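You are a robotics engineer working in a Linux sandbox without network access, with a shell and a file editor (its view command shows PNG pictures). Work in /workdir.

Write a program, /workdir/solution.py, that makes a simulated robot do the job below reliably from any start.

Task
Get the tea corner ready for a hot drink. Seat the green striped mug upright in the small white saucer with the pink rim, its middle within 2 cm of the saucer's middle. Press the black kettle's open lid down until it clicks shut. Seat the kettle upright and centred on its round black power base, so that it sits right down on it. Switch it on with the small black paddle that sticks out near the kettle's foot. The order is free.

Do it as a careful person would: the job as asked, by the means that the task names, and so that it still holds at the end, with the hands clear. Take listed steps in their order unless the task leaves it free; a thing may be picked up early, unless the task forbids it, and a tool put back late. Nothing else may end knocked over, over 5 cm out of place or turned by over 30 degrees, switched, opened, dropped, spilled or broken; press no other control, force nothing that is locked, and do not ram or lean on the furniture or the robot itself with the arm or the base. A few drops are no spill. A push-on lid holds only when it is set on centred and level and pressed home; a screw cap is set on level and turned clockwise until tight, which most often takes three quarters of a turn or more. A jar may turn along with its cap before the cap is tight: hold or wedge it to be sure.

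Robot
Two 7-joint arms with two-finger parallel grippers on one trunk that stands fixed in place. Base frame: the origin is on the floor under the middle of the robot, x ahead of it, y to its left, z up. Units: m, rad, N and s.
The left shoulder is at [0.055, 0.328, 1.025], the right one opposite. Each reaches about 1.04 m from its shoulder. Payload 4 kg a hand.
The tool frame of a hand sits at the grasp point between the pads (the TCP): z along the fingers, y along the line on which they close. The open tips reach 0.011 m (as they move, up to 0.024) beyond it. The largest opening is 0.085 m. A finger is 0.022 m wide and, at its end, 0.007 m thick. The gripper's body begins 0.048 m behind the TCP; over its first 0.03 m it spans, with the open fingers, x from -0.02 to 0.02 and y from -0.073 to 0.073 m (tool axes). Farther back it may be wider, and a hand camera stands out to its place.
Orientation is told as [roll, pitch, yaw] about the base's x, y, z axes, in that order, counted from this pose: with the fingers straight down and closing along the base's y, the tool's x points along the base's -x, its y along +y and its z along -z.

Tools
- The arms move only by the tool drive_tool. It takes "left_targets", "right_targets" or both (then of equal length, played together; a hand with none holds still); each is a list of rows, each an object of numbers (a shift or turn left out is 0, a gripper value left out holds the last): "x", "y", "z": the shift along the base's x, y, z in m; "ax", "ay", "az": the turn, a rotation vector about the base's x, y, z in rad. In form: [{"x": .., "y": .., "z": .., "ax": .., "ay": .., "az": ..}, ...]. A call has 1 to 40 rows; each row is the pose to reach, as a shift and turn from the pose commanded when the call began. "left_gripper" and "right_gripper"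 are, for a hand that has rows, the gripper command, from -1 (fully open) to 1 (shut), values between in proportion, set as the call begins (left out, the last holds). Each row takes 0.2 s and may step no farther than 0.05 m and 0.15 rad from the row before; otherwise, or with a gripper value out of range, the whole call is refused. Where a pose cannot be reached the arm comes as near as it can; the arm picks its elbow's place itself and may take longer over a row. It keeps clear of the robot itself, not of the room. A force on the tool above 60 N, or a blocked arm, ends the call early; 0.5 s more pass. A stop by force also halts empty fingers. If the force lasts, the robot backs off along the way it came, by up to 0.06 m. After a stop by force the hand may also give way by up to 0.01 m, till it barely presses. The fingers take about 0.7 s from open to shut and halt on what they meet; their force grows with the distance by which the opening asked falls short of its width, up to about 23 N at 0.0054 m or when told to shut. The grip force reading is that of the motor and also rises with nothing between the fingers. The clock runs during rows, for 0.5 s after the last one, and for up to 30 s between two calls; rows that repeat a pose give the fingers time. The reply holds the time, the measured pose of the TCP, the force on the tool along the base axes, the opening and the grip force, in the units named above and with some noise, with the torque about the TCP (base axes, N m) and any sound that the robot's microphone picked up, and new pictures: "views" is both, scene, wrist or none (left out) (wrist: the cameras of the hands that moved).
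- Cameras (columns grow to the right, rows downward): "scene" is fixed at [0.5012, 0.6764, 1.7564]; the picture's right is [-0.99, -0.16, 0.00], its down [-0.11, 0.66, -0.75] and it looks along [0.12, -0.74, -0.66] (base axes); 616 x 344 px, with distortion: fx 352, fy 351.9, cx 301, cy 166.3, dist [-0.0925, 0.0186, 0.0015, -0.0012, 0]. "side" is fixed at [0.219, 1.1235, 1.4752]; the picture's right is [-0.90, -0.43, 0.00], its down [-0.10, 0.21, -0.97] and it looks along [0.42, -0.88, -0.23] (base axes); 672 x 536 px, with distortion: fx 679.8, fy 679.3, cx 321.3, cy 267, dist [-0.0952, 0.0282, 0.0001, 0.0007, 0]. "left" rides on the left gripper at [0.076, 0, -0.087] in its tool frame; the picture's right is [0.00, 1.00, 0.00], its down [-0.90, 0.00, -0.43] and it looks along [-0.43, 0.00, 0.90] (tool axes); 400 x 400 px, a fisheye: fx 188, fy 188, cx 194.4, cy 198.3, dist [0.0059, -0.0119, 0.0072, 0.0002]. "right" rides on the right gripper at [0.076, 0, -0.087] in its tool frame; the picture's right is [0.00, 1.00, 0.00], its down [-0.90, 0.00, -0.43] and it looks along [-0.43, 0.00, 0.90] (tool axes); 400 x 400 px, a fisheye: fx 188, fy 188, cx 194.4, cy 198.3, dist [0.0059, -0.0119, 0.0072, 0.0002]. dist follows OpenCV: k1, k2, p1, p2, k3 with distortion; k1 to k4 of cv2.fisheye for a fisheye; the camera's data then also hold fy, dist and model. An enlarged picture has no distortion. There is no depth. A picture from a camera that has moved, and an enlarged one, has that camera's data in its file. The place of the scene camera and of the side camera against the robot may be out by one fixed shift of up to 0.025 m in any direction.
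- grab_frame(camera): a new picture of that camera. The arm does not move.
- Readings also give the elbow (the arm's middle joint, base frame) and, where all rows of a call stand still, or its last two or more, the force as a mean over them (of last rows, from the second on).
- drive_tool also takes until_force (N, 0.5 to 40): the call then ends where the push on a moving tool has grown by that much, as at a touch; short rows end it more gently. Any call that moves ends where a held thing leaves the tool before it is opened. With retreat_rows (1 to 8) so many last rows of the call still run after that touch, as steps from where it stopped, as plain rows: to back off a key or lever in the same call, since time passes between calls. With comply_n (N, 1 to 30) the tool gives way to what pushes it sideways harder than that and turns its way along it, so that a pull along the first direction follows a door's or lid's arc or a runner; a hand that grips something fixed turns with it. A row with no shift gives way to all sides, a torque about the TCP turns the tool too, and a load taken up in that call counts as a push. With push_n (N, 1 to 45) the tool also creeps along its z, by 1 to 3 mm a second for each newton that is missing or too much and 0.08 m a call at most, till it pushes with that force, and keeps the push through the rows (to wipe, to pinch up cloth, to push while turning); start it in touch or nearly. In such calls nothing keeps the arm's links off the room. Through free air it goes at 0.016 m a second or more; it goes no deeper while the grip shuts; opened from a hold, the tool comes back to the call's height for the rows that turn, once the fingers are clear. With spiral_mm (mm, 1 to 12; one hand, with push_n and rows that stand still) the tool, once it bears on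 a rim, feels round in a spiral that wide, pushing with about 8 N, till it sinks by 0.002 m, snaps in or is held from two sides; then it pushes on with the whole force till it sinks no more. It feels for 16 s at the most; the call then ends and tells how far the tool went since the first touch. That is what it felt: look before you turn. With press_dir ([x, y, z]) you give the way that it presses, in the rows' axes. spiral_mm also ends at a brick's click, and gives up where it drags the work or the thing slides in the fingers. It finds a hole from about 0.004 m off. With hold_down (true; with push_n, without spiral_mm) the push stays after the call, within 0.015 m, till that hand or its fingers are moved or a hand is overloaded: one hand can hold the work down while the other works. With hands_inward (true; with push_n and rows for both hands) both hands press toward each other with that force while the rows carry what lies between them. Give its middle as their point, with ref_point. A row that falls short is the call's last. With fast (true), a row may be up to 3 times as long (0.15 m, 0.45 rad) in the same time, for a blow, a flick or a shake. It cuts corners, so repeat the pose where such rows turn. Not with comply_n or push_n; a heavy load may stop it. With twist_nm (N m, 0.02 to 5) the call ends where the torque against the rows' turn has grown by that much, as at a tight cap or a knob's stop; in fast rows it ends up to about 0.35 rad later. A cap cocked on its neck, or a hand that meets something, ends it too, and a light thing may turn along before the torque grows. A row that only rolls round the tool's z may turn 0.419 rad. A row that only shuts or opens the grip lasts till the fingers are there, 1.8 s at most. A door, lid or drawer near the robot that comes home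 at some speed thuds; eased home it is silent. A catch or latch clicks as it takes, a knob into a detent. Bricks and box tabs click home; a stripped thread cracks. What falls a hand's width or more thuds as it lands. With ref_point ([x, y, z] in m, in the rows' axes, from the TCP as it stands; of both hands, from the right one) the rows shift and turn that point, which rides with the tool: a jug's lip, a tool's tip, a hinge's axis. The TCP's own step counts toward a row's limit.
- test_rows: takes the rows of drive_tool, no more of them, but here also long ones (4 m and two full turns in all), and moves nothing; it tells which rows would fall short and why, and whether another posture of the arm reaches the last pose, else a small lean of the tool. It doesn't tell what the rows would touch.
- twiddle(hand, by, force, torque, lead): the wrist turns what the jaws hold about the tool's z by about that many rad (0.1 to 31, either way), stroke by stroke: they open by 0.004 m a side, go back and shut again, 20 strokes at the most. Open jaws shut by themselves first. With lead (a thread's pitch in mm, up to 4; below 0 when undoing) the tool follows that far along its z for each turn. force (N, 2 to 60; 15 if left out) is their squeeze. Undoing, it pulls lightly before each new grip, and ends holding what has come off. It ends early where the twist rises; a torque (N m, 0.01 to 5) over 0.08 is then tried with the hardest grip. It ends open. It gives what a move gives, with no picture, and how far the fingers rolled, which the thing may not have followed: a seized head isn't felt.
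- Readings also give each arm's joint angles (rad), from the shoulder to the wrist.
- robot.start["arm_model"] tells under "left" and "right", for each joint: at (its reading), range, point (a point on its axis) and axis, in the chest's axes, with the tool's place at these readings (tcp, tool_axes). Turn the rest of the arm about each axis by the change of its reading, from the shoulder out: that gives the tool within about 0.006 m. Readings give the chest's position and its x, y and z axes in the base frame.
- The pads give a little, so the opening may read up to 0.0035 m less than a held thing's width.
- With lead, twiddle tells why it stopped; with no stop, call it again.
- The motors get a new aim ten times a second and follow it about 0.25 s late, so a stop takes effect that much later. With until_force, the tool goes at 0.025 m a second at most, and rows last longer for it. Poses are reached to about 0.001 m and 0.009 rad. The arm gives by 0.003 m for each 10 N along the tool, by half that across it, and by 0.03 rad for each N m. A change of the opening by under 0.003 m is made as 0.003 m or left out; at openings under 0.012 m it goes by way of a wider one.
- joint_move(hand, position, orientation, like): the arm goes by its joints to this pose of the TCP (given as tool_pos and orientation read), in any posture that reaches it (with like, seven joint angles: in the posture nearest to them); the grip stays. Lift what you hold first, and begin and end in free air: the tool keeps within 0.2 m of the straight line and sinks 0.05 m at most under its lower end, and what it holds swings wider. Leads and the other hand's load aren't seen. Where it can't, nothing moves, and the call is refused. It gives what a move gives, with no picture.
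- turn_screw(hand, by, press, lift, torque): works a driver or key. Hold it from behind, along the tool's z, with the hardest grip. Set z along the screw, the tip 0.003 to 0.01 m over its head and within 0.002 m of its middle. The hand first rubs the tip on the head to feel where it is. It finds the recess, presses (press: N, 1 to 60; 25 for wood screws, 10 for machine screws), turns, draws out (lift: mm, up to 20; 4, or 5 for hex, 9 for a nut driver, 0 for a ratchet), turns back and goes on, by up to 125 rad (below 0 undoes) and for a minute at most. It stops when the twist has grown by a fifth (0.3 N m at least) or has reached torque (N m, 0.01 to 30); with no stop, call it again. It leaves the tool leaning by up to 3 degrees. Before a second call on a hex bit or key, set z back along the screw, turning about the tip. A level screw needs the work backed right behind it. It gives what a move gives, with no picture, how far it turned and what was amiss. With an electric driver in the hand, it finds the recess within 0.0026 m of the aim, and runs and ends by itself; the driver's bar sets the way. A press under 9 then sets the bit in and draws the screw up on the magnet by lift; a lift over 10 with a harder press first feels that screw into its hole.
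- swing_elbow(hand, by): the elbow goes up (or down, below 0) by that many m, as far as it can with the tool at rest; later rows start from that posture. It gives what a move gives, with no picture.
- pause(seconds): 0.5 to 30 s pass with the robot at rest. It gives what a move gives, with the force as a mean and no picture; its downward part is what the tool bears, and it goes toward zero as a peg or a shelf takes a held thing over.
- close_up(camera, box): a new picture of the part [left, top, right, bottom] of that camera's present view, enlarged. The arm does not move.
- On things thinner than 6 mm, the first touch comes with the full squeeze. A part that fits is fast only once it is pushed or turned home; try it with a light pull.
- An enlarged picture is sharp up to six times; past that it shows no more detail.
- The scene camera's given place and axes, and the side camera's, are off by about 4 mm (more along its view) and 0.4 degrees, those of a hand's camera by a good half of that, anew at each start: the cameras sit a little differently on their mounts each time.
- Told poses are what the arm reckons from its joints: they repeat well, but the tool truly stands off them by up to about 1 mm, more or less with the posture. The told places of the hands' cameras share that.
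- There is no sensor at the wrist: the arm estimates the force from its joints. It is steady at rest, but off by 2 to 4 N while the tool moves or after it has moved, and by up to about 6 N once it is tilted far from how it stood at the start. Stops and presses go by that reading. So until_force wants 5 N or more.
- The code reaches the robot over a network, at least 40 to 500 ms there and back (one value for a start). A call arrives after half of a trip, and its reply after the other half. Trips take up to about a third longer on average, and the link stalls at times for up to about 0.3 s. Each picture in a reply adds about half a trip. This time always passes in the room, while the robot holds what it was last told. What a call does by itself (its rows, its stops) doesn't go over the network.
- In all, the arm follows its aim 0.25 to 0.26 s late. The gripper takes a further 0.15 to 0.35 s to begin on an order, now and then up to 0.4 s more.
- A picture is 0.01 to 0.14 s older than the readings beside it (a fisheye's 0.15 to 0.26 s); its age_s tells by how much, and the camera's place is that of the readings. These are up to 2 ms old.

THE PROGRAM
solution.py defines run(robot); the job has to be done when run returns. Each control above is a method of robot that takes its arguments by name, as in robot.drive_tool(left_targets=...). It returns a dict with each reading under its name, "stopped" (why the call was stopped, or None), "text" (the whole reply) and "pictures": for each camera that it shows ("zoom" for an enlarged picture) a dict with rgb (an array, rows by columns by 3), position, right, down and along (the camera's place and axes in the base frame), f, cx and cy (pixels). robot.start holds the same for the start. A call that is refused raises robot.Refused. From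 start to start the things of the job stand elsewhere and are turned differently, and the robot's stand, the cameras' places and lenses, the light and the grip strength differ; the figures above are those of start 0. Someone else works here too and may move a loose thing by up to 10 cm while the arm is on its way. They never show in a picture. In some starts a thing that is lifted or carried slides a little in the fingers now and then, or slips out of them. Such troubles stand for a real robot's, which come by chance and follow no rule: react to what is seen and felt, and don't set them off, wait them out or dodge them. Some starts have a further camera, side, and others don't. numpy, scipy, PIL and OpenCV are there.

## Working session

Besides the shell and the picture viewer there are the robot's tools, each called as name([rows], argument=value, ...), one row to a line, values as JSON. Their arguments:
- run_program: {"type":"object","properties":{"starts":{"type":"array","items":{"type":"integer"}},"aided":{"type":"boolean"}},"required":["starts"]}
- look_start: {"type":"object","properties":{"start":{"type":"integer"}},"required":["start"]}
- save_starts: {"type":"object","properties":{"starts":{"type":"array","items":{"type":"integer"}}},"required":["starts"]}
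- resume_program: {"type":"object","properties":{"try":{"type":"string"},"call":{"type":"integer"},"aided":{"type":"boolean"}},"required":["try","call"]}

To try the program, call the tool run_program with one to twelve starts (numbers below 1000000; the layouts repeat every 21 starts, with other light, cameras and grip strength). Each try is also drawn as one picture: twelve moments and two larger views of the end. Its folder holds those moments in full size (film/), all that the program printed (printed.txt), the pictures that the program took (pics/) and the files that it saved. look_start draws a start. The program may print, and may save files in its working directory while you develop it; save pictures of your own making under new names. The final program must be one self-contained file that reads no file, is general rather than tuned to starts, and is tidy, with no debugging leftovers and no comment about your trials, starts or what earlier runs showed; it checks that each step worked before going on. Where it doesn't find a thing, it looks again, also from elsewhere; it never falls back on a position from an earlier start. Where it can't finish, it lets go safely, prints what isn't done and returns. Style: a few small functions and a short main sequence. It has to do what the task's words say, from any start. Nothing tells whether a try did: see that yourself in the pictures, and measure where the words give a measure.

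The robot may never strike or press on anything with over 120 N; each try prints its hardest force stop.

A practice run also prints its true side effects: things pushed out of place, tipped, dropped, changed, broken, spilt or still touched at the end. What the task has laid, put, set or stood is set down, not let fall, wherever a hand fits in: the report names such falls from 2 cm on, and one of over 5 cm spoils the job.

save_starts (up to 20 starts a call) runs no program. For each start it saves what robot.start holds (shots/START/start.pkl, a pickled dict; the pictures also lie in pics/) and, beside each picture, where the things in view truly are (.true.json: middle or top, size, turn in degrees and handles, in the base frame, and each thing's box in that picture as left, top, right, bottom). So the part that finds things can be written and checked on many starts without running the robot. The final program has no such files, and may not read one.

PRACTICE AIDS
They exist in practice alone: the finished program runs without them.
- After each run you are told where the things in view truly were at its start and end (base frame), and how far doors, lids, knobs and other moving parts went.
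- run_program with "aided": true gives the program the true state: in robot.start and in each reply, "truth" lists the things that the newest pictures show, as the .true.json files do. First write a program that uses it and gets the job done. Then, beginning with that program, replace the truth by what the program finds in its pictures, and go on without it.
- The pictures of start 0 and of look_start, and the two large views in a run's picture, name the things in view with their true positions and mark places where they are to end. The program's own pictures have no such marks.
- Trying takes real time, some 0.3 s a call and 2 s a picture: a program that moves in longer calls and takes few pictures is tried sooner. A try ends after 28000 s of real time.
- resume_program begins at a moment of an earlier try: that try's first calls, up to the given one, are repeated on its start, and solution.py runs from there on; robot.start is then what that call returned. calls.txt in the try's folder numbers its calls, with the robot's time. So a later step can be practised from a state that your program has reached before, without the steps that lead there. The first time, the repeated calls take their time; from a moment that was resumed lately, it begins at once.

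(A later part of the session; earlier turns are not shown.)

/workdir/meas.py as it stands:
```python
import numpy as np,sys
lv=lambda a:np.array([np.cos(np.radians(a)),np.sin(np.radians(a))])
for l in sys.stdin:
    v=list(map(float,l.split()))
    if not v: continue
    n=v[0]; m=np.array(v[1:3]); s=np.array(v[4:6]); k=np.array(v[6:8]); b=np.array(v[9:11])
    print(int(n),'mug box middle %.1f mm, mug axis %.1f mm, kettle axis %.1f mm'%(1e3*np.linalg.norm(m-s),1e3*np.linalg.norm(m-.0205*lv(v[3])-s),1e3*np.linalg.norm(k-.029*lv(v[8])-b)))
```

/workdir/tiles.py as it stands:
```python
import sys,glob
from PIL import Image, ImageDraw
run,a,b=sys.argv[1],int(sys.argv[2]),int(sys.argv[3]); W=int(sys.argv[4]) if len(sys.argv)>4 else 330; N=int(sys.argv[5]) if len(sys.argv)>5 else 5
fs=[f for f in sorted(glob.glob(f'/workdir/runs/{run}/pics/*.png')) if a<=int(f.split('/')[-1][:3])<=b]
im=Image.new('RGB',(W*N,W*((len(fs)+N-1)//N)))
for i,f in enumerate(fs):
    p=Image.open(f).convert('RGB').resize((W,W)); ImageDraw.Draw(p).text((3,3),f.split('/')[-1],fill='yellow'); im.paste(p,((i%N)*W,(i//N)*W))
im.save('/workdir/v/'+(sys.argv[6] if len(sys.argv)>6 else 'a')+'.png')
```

run_program(starts=[136,137,138,139,140,141,142,143,144,145,146,147])

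```text
start 136: the program ran to its end; ended at 269 s after 195 calls; force stops 0; side effects: none; picture: runs/033_start136/film.png
truly, at the start (base frame, m): green mug middle [0.639, 0.234, 0.993], turned 180.0 degrees; rose saucer middle [0.64, 0.066, 0.955], turned 13.0 degrees; kettle lid middle [0.589, -0.089, 1.209], turned to 81.9 degrees (shut 0.0, open 82.0); kettle middle [0.611, -0.088, 1.047], turned 179.0 degrees; kettle base top [0.672, -0.322, 0.962], turned -10.0 degrees; kettle switch middle [0.588, 0.005, 0.967], turned to -0.0 degrees (shut 0.0, open 14.0); kettle base middle [0.672, -0.322, 0.956], turned 60.0 degrees
truly, at the end (base frame, m): green mug middle [0.628, 0.081, 1.0], turned 128.0 degrees; rose saucer middle [0.64, 0.066, 0.955], turned 13.0 degrees; kettle lid middle [0.668, -0.321, 1.17], turned to -0.0 degrees (shut 0.0, open 82.0); kettle middle [0.645, -0.312, 1.063], turned 160.0 degrees; kettle base top [0.672, -0.322, 0.962], turned -10.0 degrees; kettle switch middle [0.654, -0.217, 0.974], turned to 14.0 degrees (shut 0.0, open 14.0); kettle base middle [0.672, -0.322, 0.956], turned 60.0 degrees
truly, parts that move: kettle lid turns from 0 (shut) to 82 (open) degrees: 81.9 at the start, -0 to 81.9 on the way, -0 at the end; kettle switch turns from 0 (shut) to 14 (open) degrees: -0 at the start, -0 to 14 on the way, 14 at the end; pull-out table slides from 0 (shut) to 340 (open) mm: 0 at the start, 0 to 0 on the way, 0 at the end; egg cup drawer slides from 0 (shut) to 350 (open) mm: 0 at the start, 0 to 0 on the way, 0 at the end; odds drawer slides from 0 (shut) to 350 (open) mm: 0 at the start, 0 to 0 on the way, 0 at the end; tea box lid turns from 0 (shut) to 92 (open) degrees: -0 at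 the start, -0 to -0 on the way, -0 at the end
The tea corner is ready.

start 137: the program ran to its end; ended at 350 s after 175 calls; force stops 0; side effects: none; picture: runs/033_start137/film.png
truly, at the start (base frame, m): green mug middle [0.632, 0.259, 0.993], turned 180.0 degrees; rose saucer middle [0.675, 0.098, 0.955], turned 82.0 degrees; kettle lid middle [0.628, -0.11, 1.209], turned to 81.9 degrees (shut 0.0, open 82.0); kettle middle [0.649, -0.103, 1.047], turned -163.0 degrees; kettle base top [0.839, -0.343, 0.962], turned -168.0 degrees; kettle switch middle [0.599, -0.021, 0.967], turned to -0.0 degrees (shut 0.0, open 14.0)
truly, at the end (base frame, m): green mug middle [0.66, 0.11, 1.0], turned 143.0 degrees; rose saucer middle [0.674, 0.099, 0.955], turned 82.0 degrees; kettle lid middle [0.834, -0.338, 1.17], turned to -0.0 degrees (shut 0.0, open 82.0); kettle middle [0.81, -0.329, 1.063], turned 160.0 degrees; kettle base top [0.839, -0.343, 0.962], turned -169.0 degrees; kettle switch middle [0.819, -0.234, 0.974], turned to 14.0 degrees (shut 0.0, open 14.0)
truly, parts that move: kettle lid turns from 0 (shut) to 82 (open) degrees: 81.9 at the start, -0 to 81.9 on the way, -0 at the end; kettle switch turns from 0 (shut) to 14 (open) degrees: -0 at the start, -0 to 14 on the way, 14 at the end; pull-out table slides from 0 (shut) to 340 (open) mm: 0 at the start, 0 to 0 on the way, 0 at the end; egg cup drawer slides from 0 (shut) to 350 (open) mm: 0 at the start, 0 to 0 on the way, 0 at the end; odds drawer slides from 0 (shut) to 350 (open) mm: 0 at the start, 0 to 0 on the way, 0 at the end; tea box lid turns from 0 (shut) to 92 (open) degrees: -0 at the start, -0 to -0 on the way, -0 at the end
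The tea corner is ready.

start 138: the program ran to its end; ended at 285 s after 175 calls; force stops 0; side effects: none; picture: runs/033_start138/film.png
truly, at the start (base frame, m): green mug middle [0.766, 0.367, 0.993], turned 180.0 degrees; rose saucer middle [0.582, 0.141, 0.955], turned -23.0 degrees; kettle lid middle [0.6, -0.089, 1.209], turned to 81.9 degrees (shut 0.0, open 82.0); kettle middle [0.622, -0.085, 1.047], turned -171.0 degrees; kettle base top [0.672, -0.369, 0.962], turned -117.0 degrees; kettle switch middle [0.584, 0.003, 0.967], turned to -0.0 degrees (shut 0.0, open 14.0); kettle base middle [0.672, -0.369, 0.956], turned -47.0 degrees
truly, at the end (base frame, m): green mug middle [0.579, 0.16, 1.0], turned 100.0 degrees; rose saucer middle [0.582, 0.141, 0.955], turned -23.0 degrees; kettle lid middle [0.668, -0.365, 1.17], turned to -0.0 degrees (shut 0.0, open 82.0); kettle middle [0.644, -0.357, 1.063], turned 161.0 degrees; kettle base top [0.672, -0.369, 0.962], turned -117.0 degrees; kettle switch middle [0.651, -0.262, 0.974], turned to 14.0 degrees (shut 0.0, open 14.0); kettle base middle [0.672, -0.369, 0.956], turned -47.0 degrees
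truly, parts that move: kettle lid turns from 0 (shut) to 82 (open) degrees: 81.9 at the start, -0 to 81.9 on the way, -0 at the end; kettle switch turns from 0 (shut) to 14 (open) degrees: -0 at the start, -0 to 14 on the way, 14 at the end; pull-out table slides from 0 (shut) to 340 (open) mm: 0 at the start, 0 to 0 on the way, 0 at the end; egg cup drawer slides from 0 (shut) to 350 (open) mm: 0 at the start, 0 to 0 on the way, 0 at the end; odds drawer slides from 0 (shut) to 350 (open) mm: 0 at the start, 0 to 0 on the way, 0 at the end; tea box lid turns from 0 (shut) to 92 (open) degrees: -0 at the start, -0 to -0 on the way, -0 at the end; left microwave door turns from 0 (shut) to 100 (open) degrees: 0 at the start, 0 to 0 on the way, 0 at the end; bread bin lid turns from 0 (shut) to 78 (open) degrees: -0 at the start, -0 to -0 on the way, -0 at the end
The tea corner is ready.

start 139: the program ran to its end; ended at 303 s after 174 calls; force stops 0; side effects: none; picture: runs/033_start139/film.png
truly, at the start (base frame, m): green mug middle [0.604, 0.279, 0.993], turned 180.0 degrees; rose saucer middle [0.789, -0.009, 0.955], turned 170.0 degrees; kettle lid middle [0.569, 0.009, 1.209], turned to 81.9 degrees (shut 0.0, open 82.0); kettle middle [0.571, -0.013, 1.047], turned 94.0 degrees; kettle base top [0.664, -0.364, 0.962], turned -144.0 degrees; kettle switch middle [0.662, 0.018, 0.967], turned to -0.0 degrees (shut 0.0, open 14.0); kettle base middle [0.664, -0.364, 0.956], turned -74.0 degrees
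truly, at the end (base frame, m): green mug middle [0.774, 0.002, 1.0], turned 144.0 degrees; rose saucer middle [0.789, -0.009, 0.955], turned 170.0 degrees; kettle lid middle [0.662, -0.365, 1.17], turned to -0.0 degrees (shut 0.0, open 82.0); kettle middle [0.638, -0.356, 1.063], turned 161.0 degrees; kettle base top [0.664, -0.364, 0.962], turned -144.0 degrees; kettle switch middle [0.645, -0.261, 0.974], turned to 14.0 degrees (shut 0.0, open 14.0); kettle base middle [0.664, -0.364, 0.956], turned -74.0 degrees
truly, parts that move: kettle lid turns from 0 (shut) to 82 (open) degrees: 81.9 at the start, -0 to 81.9 on the way, -0 at the end; kettle switch turns from 0 (shut) to 14 (open) degrees: -0 at the start, -0 to 14 on the way, 14 at the end; pull-out table slides from 0 (shut) to 340 (open) mm: 0 at the start, 0 to 0 on the way, 0 at the end; odds drawer slides from 0 (shut) to 350 (open) mm: 0 at the start, 0 to 0 on the way, 0 at the end; egg cup drawer slides from 0 (shut) to 350 (open) mm: 0 at the start, 0 to 0 on the way, 0 at the end; tea box lid turns from 0 (shut) to 92 (open) degrees: -0 at the start, -0 to -0 on the way, -0 at the end; bread bin lid turns from 0 (shut) to 78 (open) degrees: -0 at the start, -0 to -0 on the way, -0 at the end; cutlery drawer slides from 0 (shut) to 350 (open) mm: 0 at the start, 0 to 0 on the way, 0 at the end
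The tea corner is ready.

start 140: the program ran to its end; ended at 322 s after 174 calls; force stops 0; side effects: none; picture: runs/033_start140/film.png
truly, at the start (base frame, m): green mug middle [0.564, 0.38, 0.993], turned 180.0 degrees; rose saucer middle [0.666, 0.087, 0.955], turned -14.0 degrees; kettle lid middle [0.625, -0.072, 1.209], turned to 81.9 degrees (shut 0.0, open 82.0); kettle middle [0.647, -0.072, 1.047], turned 179.0 degrees; kettle base top [0.673, -0.36, 0.962], turned -116.0 degrees; kettle switch middle [0.625, 0.021, 0.967], turned to -0.0 degrees (shut 0.0, open 14.0); kettle base middle [0.673, -0.36, 0.956], turned -46.0 degrees
truly, at the end (base frame, m): green mug middle [0.651, 0.099, 1.0], turned 144.0 degrees; rose saucer middle [0.666, 0.088, 0.955], turned -14.0 degrees; kettle lid middle [0.672, -0.363, 1.17], turned to -0.0 degrees (shut 0.0, open 82.0); kettle middle [0.648, -0.355, 1.063], turned 161.0 degrees; kettle base top [0.673, -0.36, 0.962], turned -116.0 degrees; kettle switch middle [0.655, -0.26, 0.974], turned to 14.0 degrees (shut 0.0, open 14.0); kettle base middle [0.673, -0.36, 0.956], turned -46.0 degrees
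truly, parts that move: kettle lid turns from 0 (shut) to 82 (open) degrees: 81.9 at the start, -0 to 81.9 on the way, -0 at the end; kettle switch turns from 0 (shut) to 14 (open) degrees: -0 at the start, -0 to 14 on the way, 14 at the end; pull-out table slides from 0 (shut) to 340 (open) mm: 0 at the start, 0 to 0 on the way, 0 at the end; egg cup drawer slides from 0 (shut) to 350 (open) mm: 0 at the start, 0 to 0 on the way, 0 at the end; odds drawer slides from 0 (shut) to 350 (open) mm: 0 at the start, 0 to 0 on the way, 0 at the end; tea box lid turns from 0 (shut) to 92 (open) degrees: -0 at the start, -0 to -0 on the way, -0 at the end; bread bin lid turns from 0 (shut) to 78 (open) degrees: -0 at the start, -0 to -0 on the way, -0 at the end; cutlery drawer slides from 0 (shut) to 350 (open) mm: 0 at the start, 0 to 0 on the way, 0 at the end
The tea corner is ready.

start 141: the program ran to its end; ended at 266 s after 182 calls; force stops 0; side effects: none; picture: runs/033_start141/film.png
truly, at the start (base frame, m): green mug middle [0.545, 0.483, 0.993], turned 180.0 degrees; rose saucer middle [0.767, 0.211, 0.955], turned 25.0 degrees; kettle lid middle [0.562, -0.049, 1.209], turned to 81.9 degrees (shut 0.0, open 82.0); kettle middle [0.56, -0.071, 1.047], turned 83.0 degrees; kettle base top [0.641, -0.334, 0.962], turned -118.0 degrees; kettle switch middle [0.655, -0.059, 0.967], turned to -0.0 degrees (shut 0.0, open 14.0); kettle base middle [0.641, -0.334, 0.956], turned -48.0 degrees
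truly, at the end (base frame, m): green mug middle [0.755, 0.225, 1.0], turned 132.0 degrees; rose saucer middle [0.767, 0.211, 0.955], turned 25.0 degrees; kettle lid middle [0.639, -0.336, 1.17], turned to -0.0 degrees (shut 0.0, open 82.0); kettle middle [0.615, -0.327, 1.063], turned 160.0 degrees; kettle base top [0.641, -0.334, 0.962], turned -118.0 degrees; kettle switch middle [0.624, -0.232, 0.974], turned to 14.0 degrees (shut 0.0, open 14.0); kettle base middle [0.641, -0.334, 0.956], turned -48.0 degrees
truly, parts that move: kettle lid turns from 0 (shut) to 82 (open) degrees: 81.9 at the start, -0 to 81.9 on the way, -0 at the end; kettle switch turns from 0 (shut) to 14 (open) degrees: -0 at the start, -0 to 14 on the way, 14 at the end; pull-out table slides from 0 (shut) to 340 (open) mm: 0 at the start, 0 to 0 on the way, 0 at the end; odds drawer slides from 0 (shut) to 350 (open) mm: 0 at the start, 0 to 0 on the way, 0 at the end; egg cup drawer slides from 0 (shut) to 350 (open) mm: 0 at the start, 0 to 0 on the way, 0 at the end; bread bin lid turns from 0 (shut) to 78 (open) degrees: -0 at the start, -0 to -0 on the way, -0 at the end; cutlery drawer slides from 0 (shut) to 350 (open) mm: 0 at the start, 0 to 0 on the way, 0 at the end; strip lamp switch turns from 0 (shut) to 18 (open) degrees: 0 at the start, 0 to 0 on the way, 0 at the end
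The tea corner is ready.

start 142: the program ran to its end; ended at 407 s after 247 calls; force stops 0; side effects: none; picture: runs/033_start142/film.png
truly, at the start (base frame, m): green mug middle [0.794, 0.398, 0.993], turned 180.0 degrees; rose saucer middle [0.857, 0.19, 0.955], turned 30.0 degrees; kettle lid middle [0.624, -0.019, 1.209], turned to 81.9 degrees (shut 0.0, open 82.0); kettle middle [0.641, -0.004, 1.047], turned -139.0 degrees; kettle base top [0.776, -0.26, 0.962], turned 12.0 degrees; kettle switch middle [0.562, 0.051, 0.967], turned to -0.0 degrees (shut 0.0, open 14.0); kettle base middle [0.776, -0.26, 0.956], turned 82.0 degrees
truly, at the end (base frame, m): green mug middle [0.851, 0.208, 1.0], turned 107.0 degrees; rose saucer middle [0.856, 0.19, 0.955], turned 31.0 degrees; kettle lid middle [0.804, -0.265, 1.17], turned to -0.0 degrees (shut 0.0, open 82.0); kettle middle [0.787, -0.283, 1.064], turned -132.0 degrees; kettle base top [0.805, -0.256, 0.962], turned -9.0 degrees; kettle switch middle [0.702, -0.24, 0.974], turned to 14.0 degrees (shut 0.0, open 14.0)
truly, parts that move: kettle lid turns from 0 (shut) to 82 (open) degrees: 81.9 at the start, -0 to 81.9 on the way, -0 at the end; kettle switch turns from 0 (shut) to 14 (open) degrees: -0 at the start, -0 to 14 on the way, 14 at the end; pull-out table slides from 0 (shut) to 340 (open) mm: 0 at the start, 0 to 0 on the way, 0 at the end; odds drawer slides from 0 (shut) to 350 (open) mm: 0 at the start, 0 to 0 on the way, 0 at the end; egg cup drawer slides from 0 (shut) to 350 (open) mm: 0 at the start, 0 to 0 on the way, 0 at the end; tea box lid turns from 0 (shut) to 92 (open) degrees: -0 at the start, -0 to -0 on the way, -0 at the end;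 bread bin lid turns from 0 (shut) to 78 (open) degrees: -0 at the start, -0 to -0 on the way, -0 at the end; cutlery drawer slides from 0 (shut) to 350 (open) mm: 0 at the start, 0 to 0 on the way, 0 at the end
Seat the mug in the saucer: the mug slid down in the fingers.
The tea corner is ready.

start 143: the program ran to its end; ended at 276 s after 188 calls; force stops 0; side effects: none; picture: runs/033_start143/film.png
truly, at the start (base frame, m): green mug middle [0.759, 0.39, 0.993], turned 180.0 degrees; rose saucer middle [0.815, -0.026, 0.955], turned 0.0 degrees; kettle lid middle [0.628, -0.004, 1.209], turned to 81.9 degrees (shut 0.0, open 82.0); kettle middle [0.627, -0.026, 1.047], turned 87.0 degrees; kettle base top [0.731, -0.381, 0.962], turned -64.0 degrees; kettle switch middle [0.721, -0.007, 0.967], turned to -0.0 degrees (shut 0.0, open 14.0); kettle base middle [0.731, -0.381, 0.956], turned 6.0 degrees
truly, at the end (base frame, m): green mug middle [0.8, -0.014, 1.0], turned 140.0 degrees; rose saucer middle [0.814, -0.026, 0.955], turned 0.0 degrees; kettle lid middle [0.733, -0.38, 1.17], turned to -0.0 degrees (shut 0.0, open 82.0); kettle middle [0.709, -0.372, 1.063], turned 162.0 degrees; kettle base top [0.731, -0.381, 0.962], turned -64.0 degrees; kettle switch middle [0.714, -0.277, 0.974], turned to 14.0 degrees (shut 0.0, open 14.0); kettle base middle [0.731, -0.381, 0.956], turned 6.0 degrees
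truly, parts that move: kettle lid turns from 0 (shut) to 82 (open) degrees: 81.9 at the start, -0 to 81.9 on the way, -0 at the end; kettle switch turns from 0 (shut) to 14 (open) degrees: -0 at the start, -0 to 14 on the way, 14 at the end; pull-out table slides from 0 (shut) to 340 (open) mm: 0 at the start, 0 to 0 on the way, 0 at the end; strip lamp switch turns from 0 (shut) to 18 (open) degrees: 0 at the start, 0 to 0 on the way, 0 at the end; odds drawer slides from 0 (shut) to 350 (open) mm: 0 at the start, 0 to 0 on the way, 0 at the end; egg cup drawer slides from 0 (shut) to 350 (open) mm: 0 at the start, 0 to 0 on the way, 0 at the end; tea box lid turns from 0 (shut) to 92 (open) degrees: -0 at the start, -0 to -0 on the way, -0 at the end; left microwave door turns from 0 (shut) to 100 (open) degrees: 0 at the start, 0 to 0 on the way, 0 at the end
The tea corner is ready.

start 144: the program ran to its end; ended at 250 s after 170 calls; force stops 0; side effects: none; picture: runs/033_start144/film.png
truly, at the start (base frame, m): green mug middle [0.65, 0.397, 0.993], turned 180.0 degrees; rose saucer middle [0.747, 0.167, 0.955], turned -165.0 degrees; kettle lid middle [0.606, -0.103, 1.209], turned to 81.9 degrees (shut 0.0, open 82.0); kettle middle [0.623, -0.088, 1.047], turned -140.0 degrees; kettle base top [0.767, -0.397, 0.962], turned 90.0 degrees; kettle switch middle [0.544, -0.033, 0.967], turned to -0.0 degrees (shut 0.0, open 14.0); kettle base middle [0.767, -0.397, 0.956], turned 160.0 degrees
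truly, at the end (base frame, m): green mug middle [0.731, 0.177, 1.0], turned 146.0 degrees; rose saucer middle [0.747, 0.167, 0.955], turned -165.0 degrees; kettle lid middle [0.765, -0.401, 1.17], turned to -0.0 degrees (shut 0.0, open 82.0); kettle middle [0.748, -0.42, 1.063], turned -130.0 degrees; kettle switch middle [0.662, -0.379, 0.974], turned to 14.0 degrees (shut 0.0, open 14.0)
truly, parts that move: kettle lid turns from 0 (shut) to 82 (open) degrees: 81.9 at the start, -0 to 81.9 on the way, -0 at the end; kettle switch turns from 0 (shut) to 14 (open) degrees: -0 at the start, -0 to 14 on the way, 14 at the end; pull-out table slides from 0 (shut) to 340 (open) mm: 0 at the start, 0 to 0 on the way, 0 at the end; odds drawer slides from 0 (shut) to 350 (open) mm: 0 at the start, 0 to 0 on the way, 0 at the end; egg cup drawer slides from 0 (shut) to 350 (open) mm: 0 at the start, 0 to 0 on the way, 0 at the end; tea box lid turns from 0 (shut) to 92 (open) degrees: -0 at the start, -0 to -0 on the way, -0 at the end; bread bin lid turns from 0 (shut) to 78 (open) degrees: -0 at the start, -0 to -0 on the way, -0 at the end; cutlery drawer slides from 0 (shut) to 350 (open) mm: 0 at the start, 0 to 0 on the way, 0 at the end
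The tea corner is ready.

start 145: the program ran to its end; ended at 347 s after 195 calls; force stops 0; side effects: none; picture: runs/033_start145/film.png
truly, at the start (base frame, m): green mug middle [0.538, 0.323, 0.993], turned 180.0 degrees; rose saucer middle [0.746, 0.05, 0.955], turned -166.0 degrees; kettle lid middle [0.544, -0.08, 1.209], turned to 81.9 degrees (shut 0.0, open 82.0); kettle middle [0.566, -0.08, 1.047], turned 180.0 degrees; kettle base top [0.735, -0.416, 0.962], turned 39.0 degrees; kettle switch middle [0.542, 0.013, 0.967], turned to -0.0 degrees (shut 0.0, open 14.0); kettle base middle [0.735, -0.416, 0.956], turned 109.0 degrees
truly, at the end (base frame, m): green mug middle [0.73, 0.061, 1.0], turned 145.0 degrees; rose saucer middle [0.745, 0.051, 0.955], turned -166.0 degrees; kettle lid middle [0.731, -0.414, 1.17], turned to -0.0 degrees (shut 0.0, open 82.0); kettle middle [0.715, -0.434, 1.063], turned -129.0 degrees; kettle switch middle [0.628, -0.394, 0.974], turned to 14.0 degrees (shut 0.0, open 14.0); kettle base middle [0.735, -0.416, 0.956], turned 109.0 degrees
truly, parts that move: kettle lid turns from 0 (shut) to 82 (open) degrees: 81.9 at the start, 0 to 81.9 on the way, -0 at the end; kettle switch turns from 0 (shut) to 14 (open) degrees: -0 at the start, -0 to 14 on the way, 14 at the end; pull-out table slides from 0 (shut) to 340 (open) mm: 0 at the start, 0 to 0 on the way, 0 at the end; odds drawer slides from 0 (shut) to 350 (open) mm: 0 at the start, 0 to 0 on the way, 0 at the end; egg cup drawer slides from 0 (shut) to 350 (open) mm: 0 at the start, 0 to 0 on the way, 0 at the end; tea box lid turns from 0 (shut) to 92 (open) degrees: -0 at the start, -0 to -0 on the way, -0 at the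 end; bread bin lid turns from 0 (shut) to 78 (open) degrees: -0 at the start, -0 to -0 on the way, -0 at the end; cutlery drawer slides from 0 (shut) to 350 (open) mm: 0 at the start, 0 to 0 on the way, 0 at the end
Seat the kettle on its base: the kettle slipped.
The tea corner is ready.

start 146: the program ran to its end; ended at 267 s after 178 calls; force stops 0; side effects: none; picture: runs/033_start146/film.png
truly, at the start (base frame, m): green mug middle [0.823, 0.279, 0.993], turned 180.0 degrees; rose saucer middle [0.769, 0.052, 0.955], turned 139.0 degrees; kettle lid middle [0.568, -0.155, 1.209], turned to 81.9 degrees (shut 0.0, open 82.0); kettle middle [0.568, -0.177, 1.047], turned 88.0 degrees; kettle base top [0.746, -0.42, 0.962], turned -150.0 degrees; kettle switch middle [0.662, -0.156, 0.967], turned to -0.0 degrees (shut 0.0, open 14.0); kettle base middle [0.746, -0.42, 0.956], turned -80.0 degrees
truly, at the end (base frame, m): green mug middle [0.76, 0.068, 1.0], turned 118.0 degrees; rose saucer middle [0.769, 0.052, 0.955], turned 139.0 degrees; kettle lid middle [0.744, -0.419, 1.17], turned to -0.0 degrees (shut 0.0, open 82.0); kettle middle [0.72, -0.41, 1.063], turned 161.0 degrees; kettle base top [0.746, -0.42, 0.962], turned -150.0 degrees; kettle switch middle [0.727, -0.316, 0.974], turned to 14.0 degrees (shut 0.0, open 14.0)
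truly, parts that move: kettle lid turns from 0 (shut) to 82 (open) degrees: 81.9 at the start, -0 to 81.9 on the way, -0 at the end; kettle switch turns from 0 (shut) to 14 (open) degrees: -0 at the start, -0 to 14 on the way, 14 at the end; pull-out table slides from 0 (shut) to 340 (open) mm: 0 at the start, 0 to 0 on the way, 0 at the end; odds drawer slides from 0 (shut) to 350 (open) mm: 0 at the start, 0 to 0 on the way, 0 at the end; egg cup drawer slides from 0 (shut) to 350 (open) mm: 0 at the start, 0 to 0 on the way, 0 at the end; tea box lid turns from 0 (shut) to 92 (open) degrees: -0 at the start, -0 to -0 on the way, -0 at the end; bread bin lid turns from 0 (shut) to 78 (open) degrees: -0 at the start, -0 to -0 on the way, -0 at the end
The tea corner is ready.

start 147: the program ran to its end; ended at 302 s after 197 calls; force stops 0; side effects: none; picture: runs/033_start147/film.png
truly, at the start (base frame, m): green mug middle [0.757, 0.305, 0.993], turned 180.0 degrees; rose saucer middle [0.761, 0.11, 0.955], turned 78.0 degrees; kettle lid middle [0.634, -0.06, 1.209], turned to 81.9 degrees (shut 0.0, open 82.0); kettle middle [0.657, -0.063, 1.047], turned 170.0 degrees; kettle base top [0.682, -0.449, 0.962], turned 103.0 degrees; kettle switch middle [0.648, 0.033, 0.967], turned to -0.0 degrees (shut 0.0, open 14.0); kettle base middle [0.682, -0.449, 0.956], turned 173.0 degrees
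truly, at the end (base frame, m): green mug middle [0.748, 0.125, 1.0], turned 131.0 degrees; rose saucer middle [0.76, 0.111, 0.955], turned 78.0 degrees; kettle lid middle [0.68, -0.445, 1.17], turned to -0.0 degrees (shut 0.0, open 82.0); kettle middle [0.656, -0.437, 1.063], turned 162.0 degrees; kettle base top [0.682, -0.449, 0.962], turned 103.0 degrees; kettle switch middle [0.662, -0.342, 0.974], turned to 14.0 degrees (shut 0.0, open 14.0); kettle base middle [0.682, -0.449, 0.956], turned 173.0 degrees
truly, parts that move: kettle lid turns from 0 (shut) to 82 (open) degrees: 81.9 at the start, -0 to 81.9 on the way, -0 at the end; kettle switch turns from 0 (shut) to 14 (open) degrees: -0 at the start, -0 to 14 on the way, 14 at the end; pull-out table slides from 0 (shut) to 340 (open) mm: 0 at the start, 0 to 0 on the way, 0 at the end; strip lamp switch turns from 0 (shut) to 18 (open) degrees: 0 at the start, 0 to 0 on the way, 0 at the end; egg cup drawer slides from 0 (shut) to 350 (open) mm: 0 at the start, 0 to 0 on the way, 0 at the end; odds drawer slides from 0 (shut) to 350 (open) mm: 0 at the start, 0 to 0 on the way, 0 at the end; tea box lid turns from 0 (shut) to 92 (open) degrees: -0 at the start, -0 to -0 on the way, -0 at the end; left microwave door turns from 0 (shut) to 100 (open) degrees: 0 at the start, 0 to 0 on the way, 0 at the end
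The tea corner is ready.
```

```bash
cd /workdir && python3 meas.py <<'E'
136 0.628 0.081 128 0.64 0.066 0.645 -0.312 160 0.672 -0.322
137 0.66 0.11 143 0.674 0.099 0.81 -0.329 160 0.839 -0.343
138 0.579 0.16 100 0.582 0.141 0.644 -0.357 161 0.672 -0.369
139 0.774 0.002 144 0.789 -0.009 0.638 -0.356 161 0.664 -0.364
140 0.651 0.099 144 0.666 0.088 0.648 -0.355 161 0.673 -0.36
141 0.755 0.225 132 0.767 0.211 0.615 -0.327 160 0.641 -0.334
142 0.851 0.208 107 0.856 0.19 0.787 -0.283 -132 0.805 -0.256
143 0.8 -0.014 140 0.814 -0.026 0.709 -0.372 162 0.731 -0.381
144 0.731 0.177 146 0.747 0.167 0.748 -0.42 -130 0.767 -0.397
145 0.73 0.061 145 0.745 0.051 0.715 -0.434 -129 0.735 -0.416
146 0.76 0.068 118 0.769 0.052 0.72 -0.41 161 0.746 -0.42
147 0.748 0.125 131 0.76 0.111 0.656 -0.437 162 0.682 -0.449
E
```

```text
136 mug box middle 19.2 mm, mug axis 1.3 mm, kettle axis 0.3 mm
137 mug box middle 17.8 mm, mug axis 2.7 mm, kettle axis 4.4 mm
138 mug box middle 19.2 mm, mug axis 1.3 mm, kettle axis 2.6 mm
139 mug box middle 18.6 mm, mug axis 1.9 mm, kettle axis 2.0 mm
140 mug box middle 18.6 mm, mug axis 1.9 mm, kettle axis 5.1 mm
141 mug box middle 18.4 mm, mug axis 2.1 mm, kettle axis 3.2 mm
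142 mug box middle 18.7 mm, mug axis 1.9 mm, kettle axis 5.6 mm
143 mug box middle 18.4 mm, mug axis 2.1 mm, kettle axis 5.6 mm
144 mug box middle 18.9 mm, mug axis 1.8 mm, kettle axis 0.9 mm
145 mug box middle 18.0 mm, mug axis 2.5 mm, kettle axis 4.9 mm
146 mug box middle 18.4 mm, mug axis 2.2 mm, kettle axis 1.5 mm
147 mug box middle 18.4 mm, mug axis 2.1 mm, kettle axis 3.4 mm
```

View /workdir/runs/033_start142/film.png

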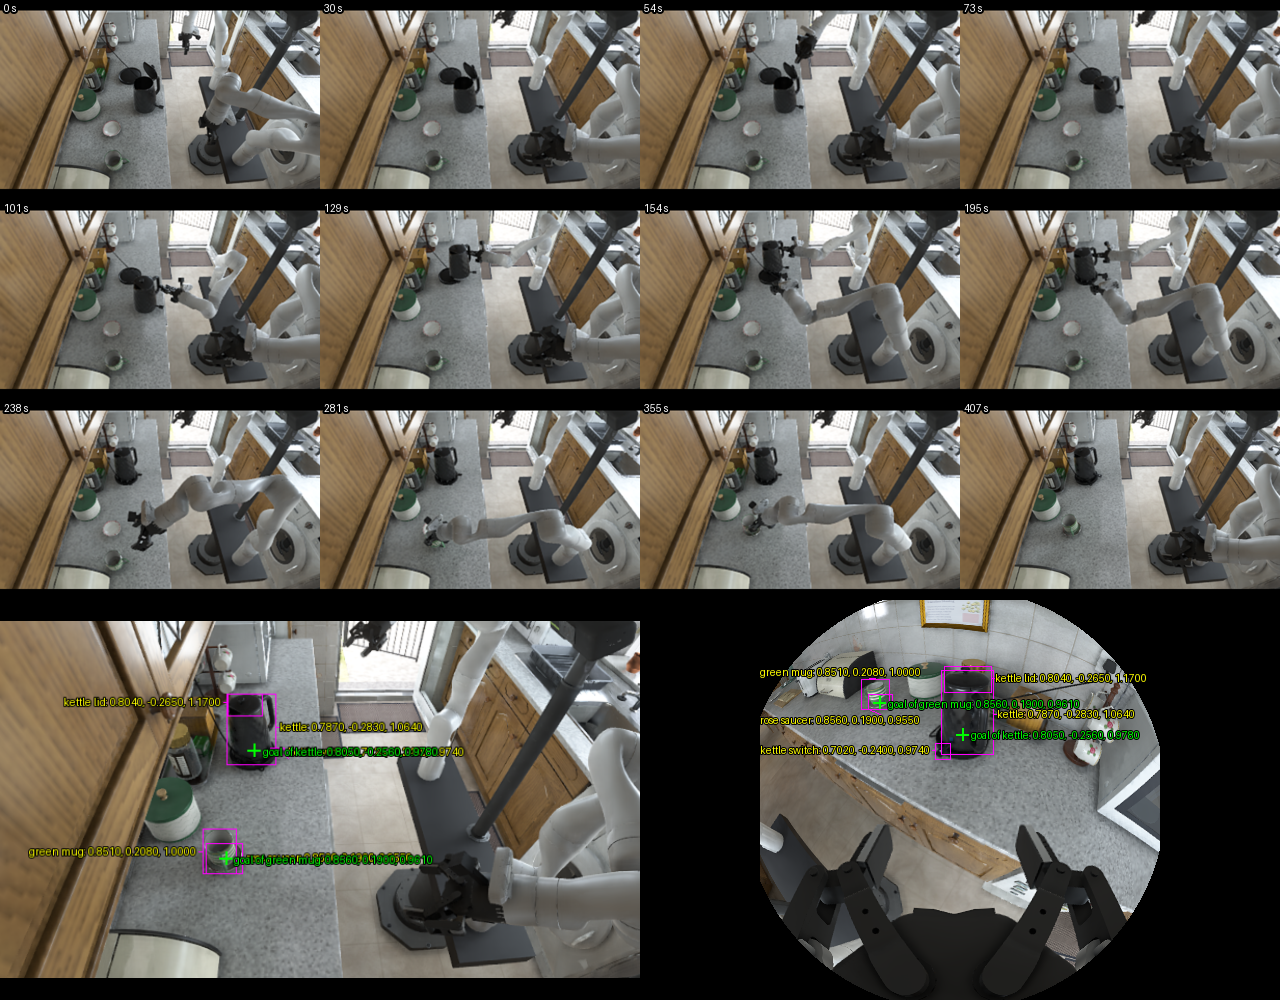

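View /workdir/runs/033_start145/film.png

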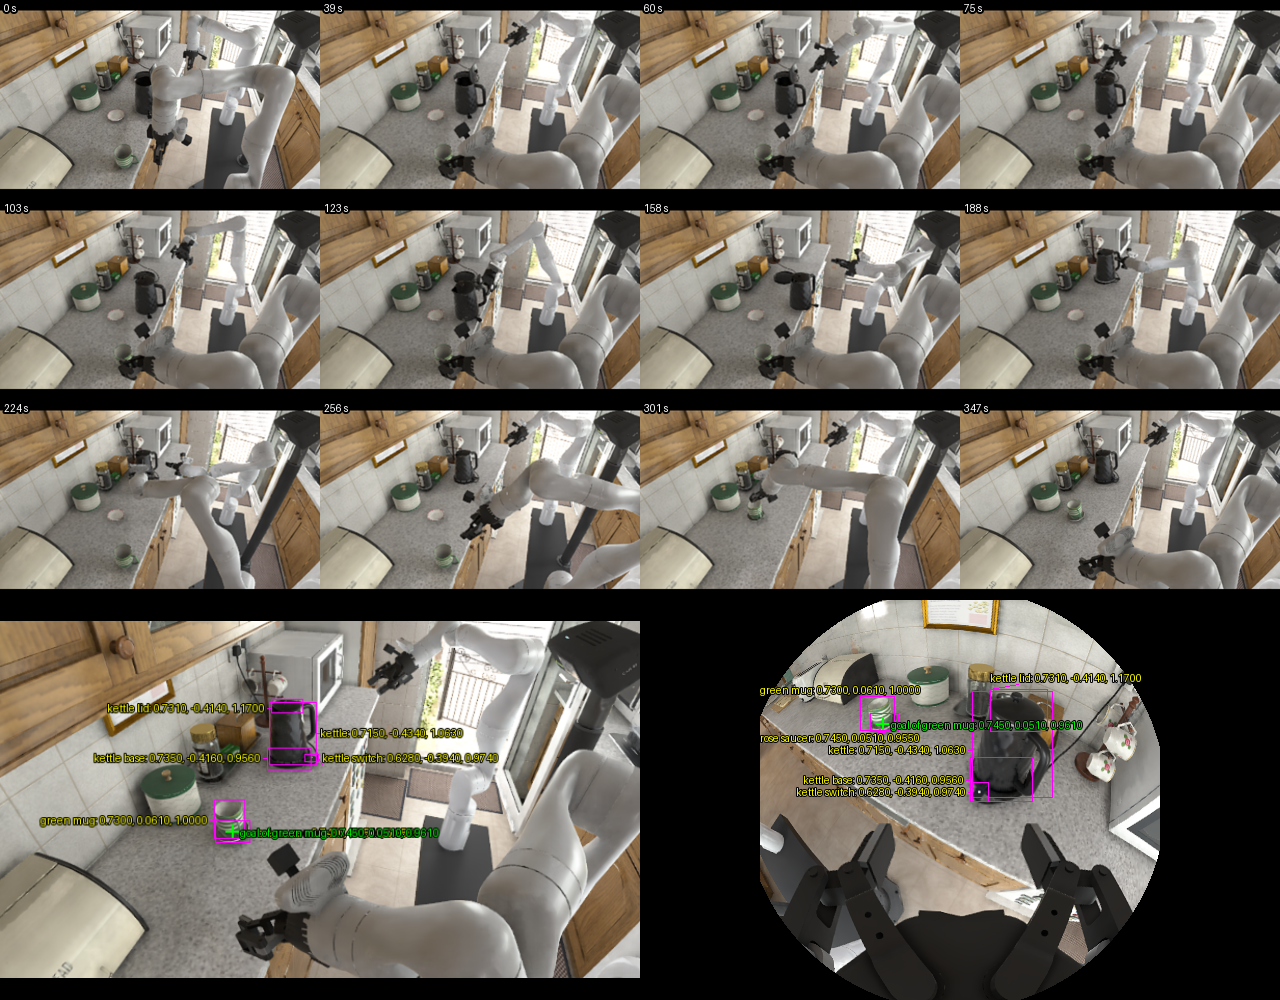

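```bash
cd /workdir && sed -n 52,85p runs/033_start145/calls.txt | tr '\n' ';'; python3 tiles.py 033_start145 64 100 300 6
```

```text
52 119.1 s drive_tool;53 120.3 s drive_tool;54 123.0 s drive_tool;55 125.4 s drive_tool;56 127.1 s drive_tool;57 137.8 s joint_move;58 139.5 s drive_tool;59 139.7 s close_up;60 140.0 s close_up;61 141.0 s grab_frame;62 141.4 s grab_frame;63 143.1 s close_up;64 143.5 s close_up;65 144.4 s close_up;66 144.7 s close_up;67 145.3 s grab_frame;68 145.6 s grab_frame;69 157.8 s joint_move;70 160.0 s drive_tool;71 160.2 s close_up;72 160.6 s grab_frame;73 163.7 s drive_tool;74 163.9 s close_up;75 164.3 s grab_frame;76 168.1 s drive_tool;77 170.8 s drive_tool;78 172.8 s drive_tool;79 173.0 s close_up;80 173.3 s grab_frame;81 177.8 s drive_tool;82 178.0 s close_up;83 178.3 s grab_frame;84 180.9 s drive_tool;85 181.2 s close_up;
```

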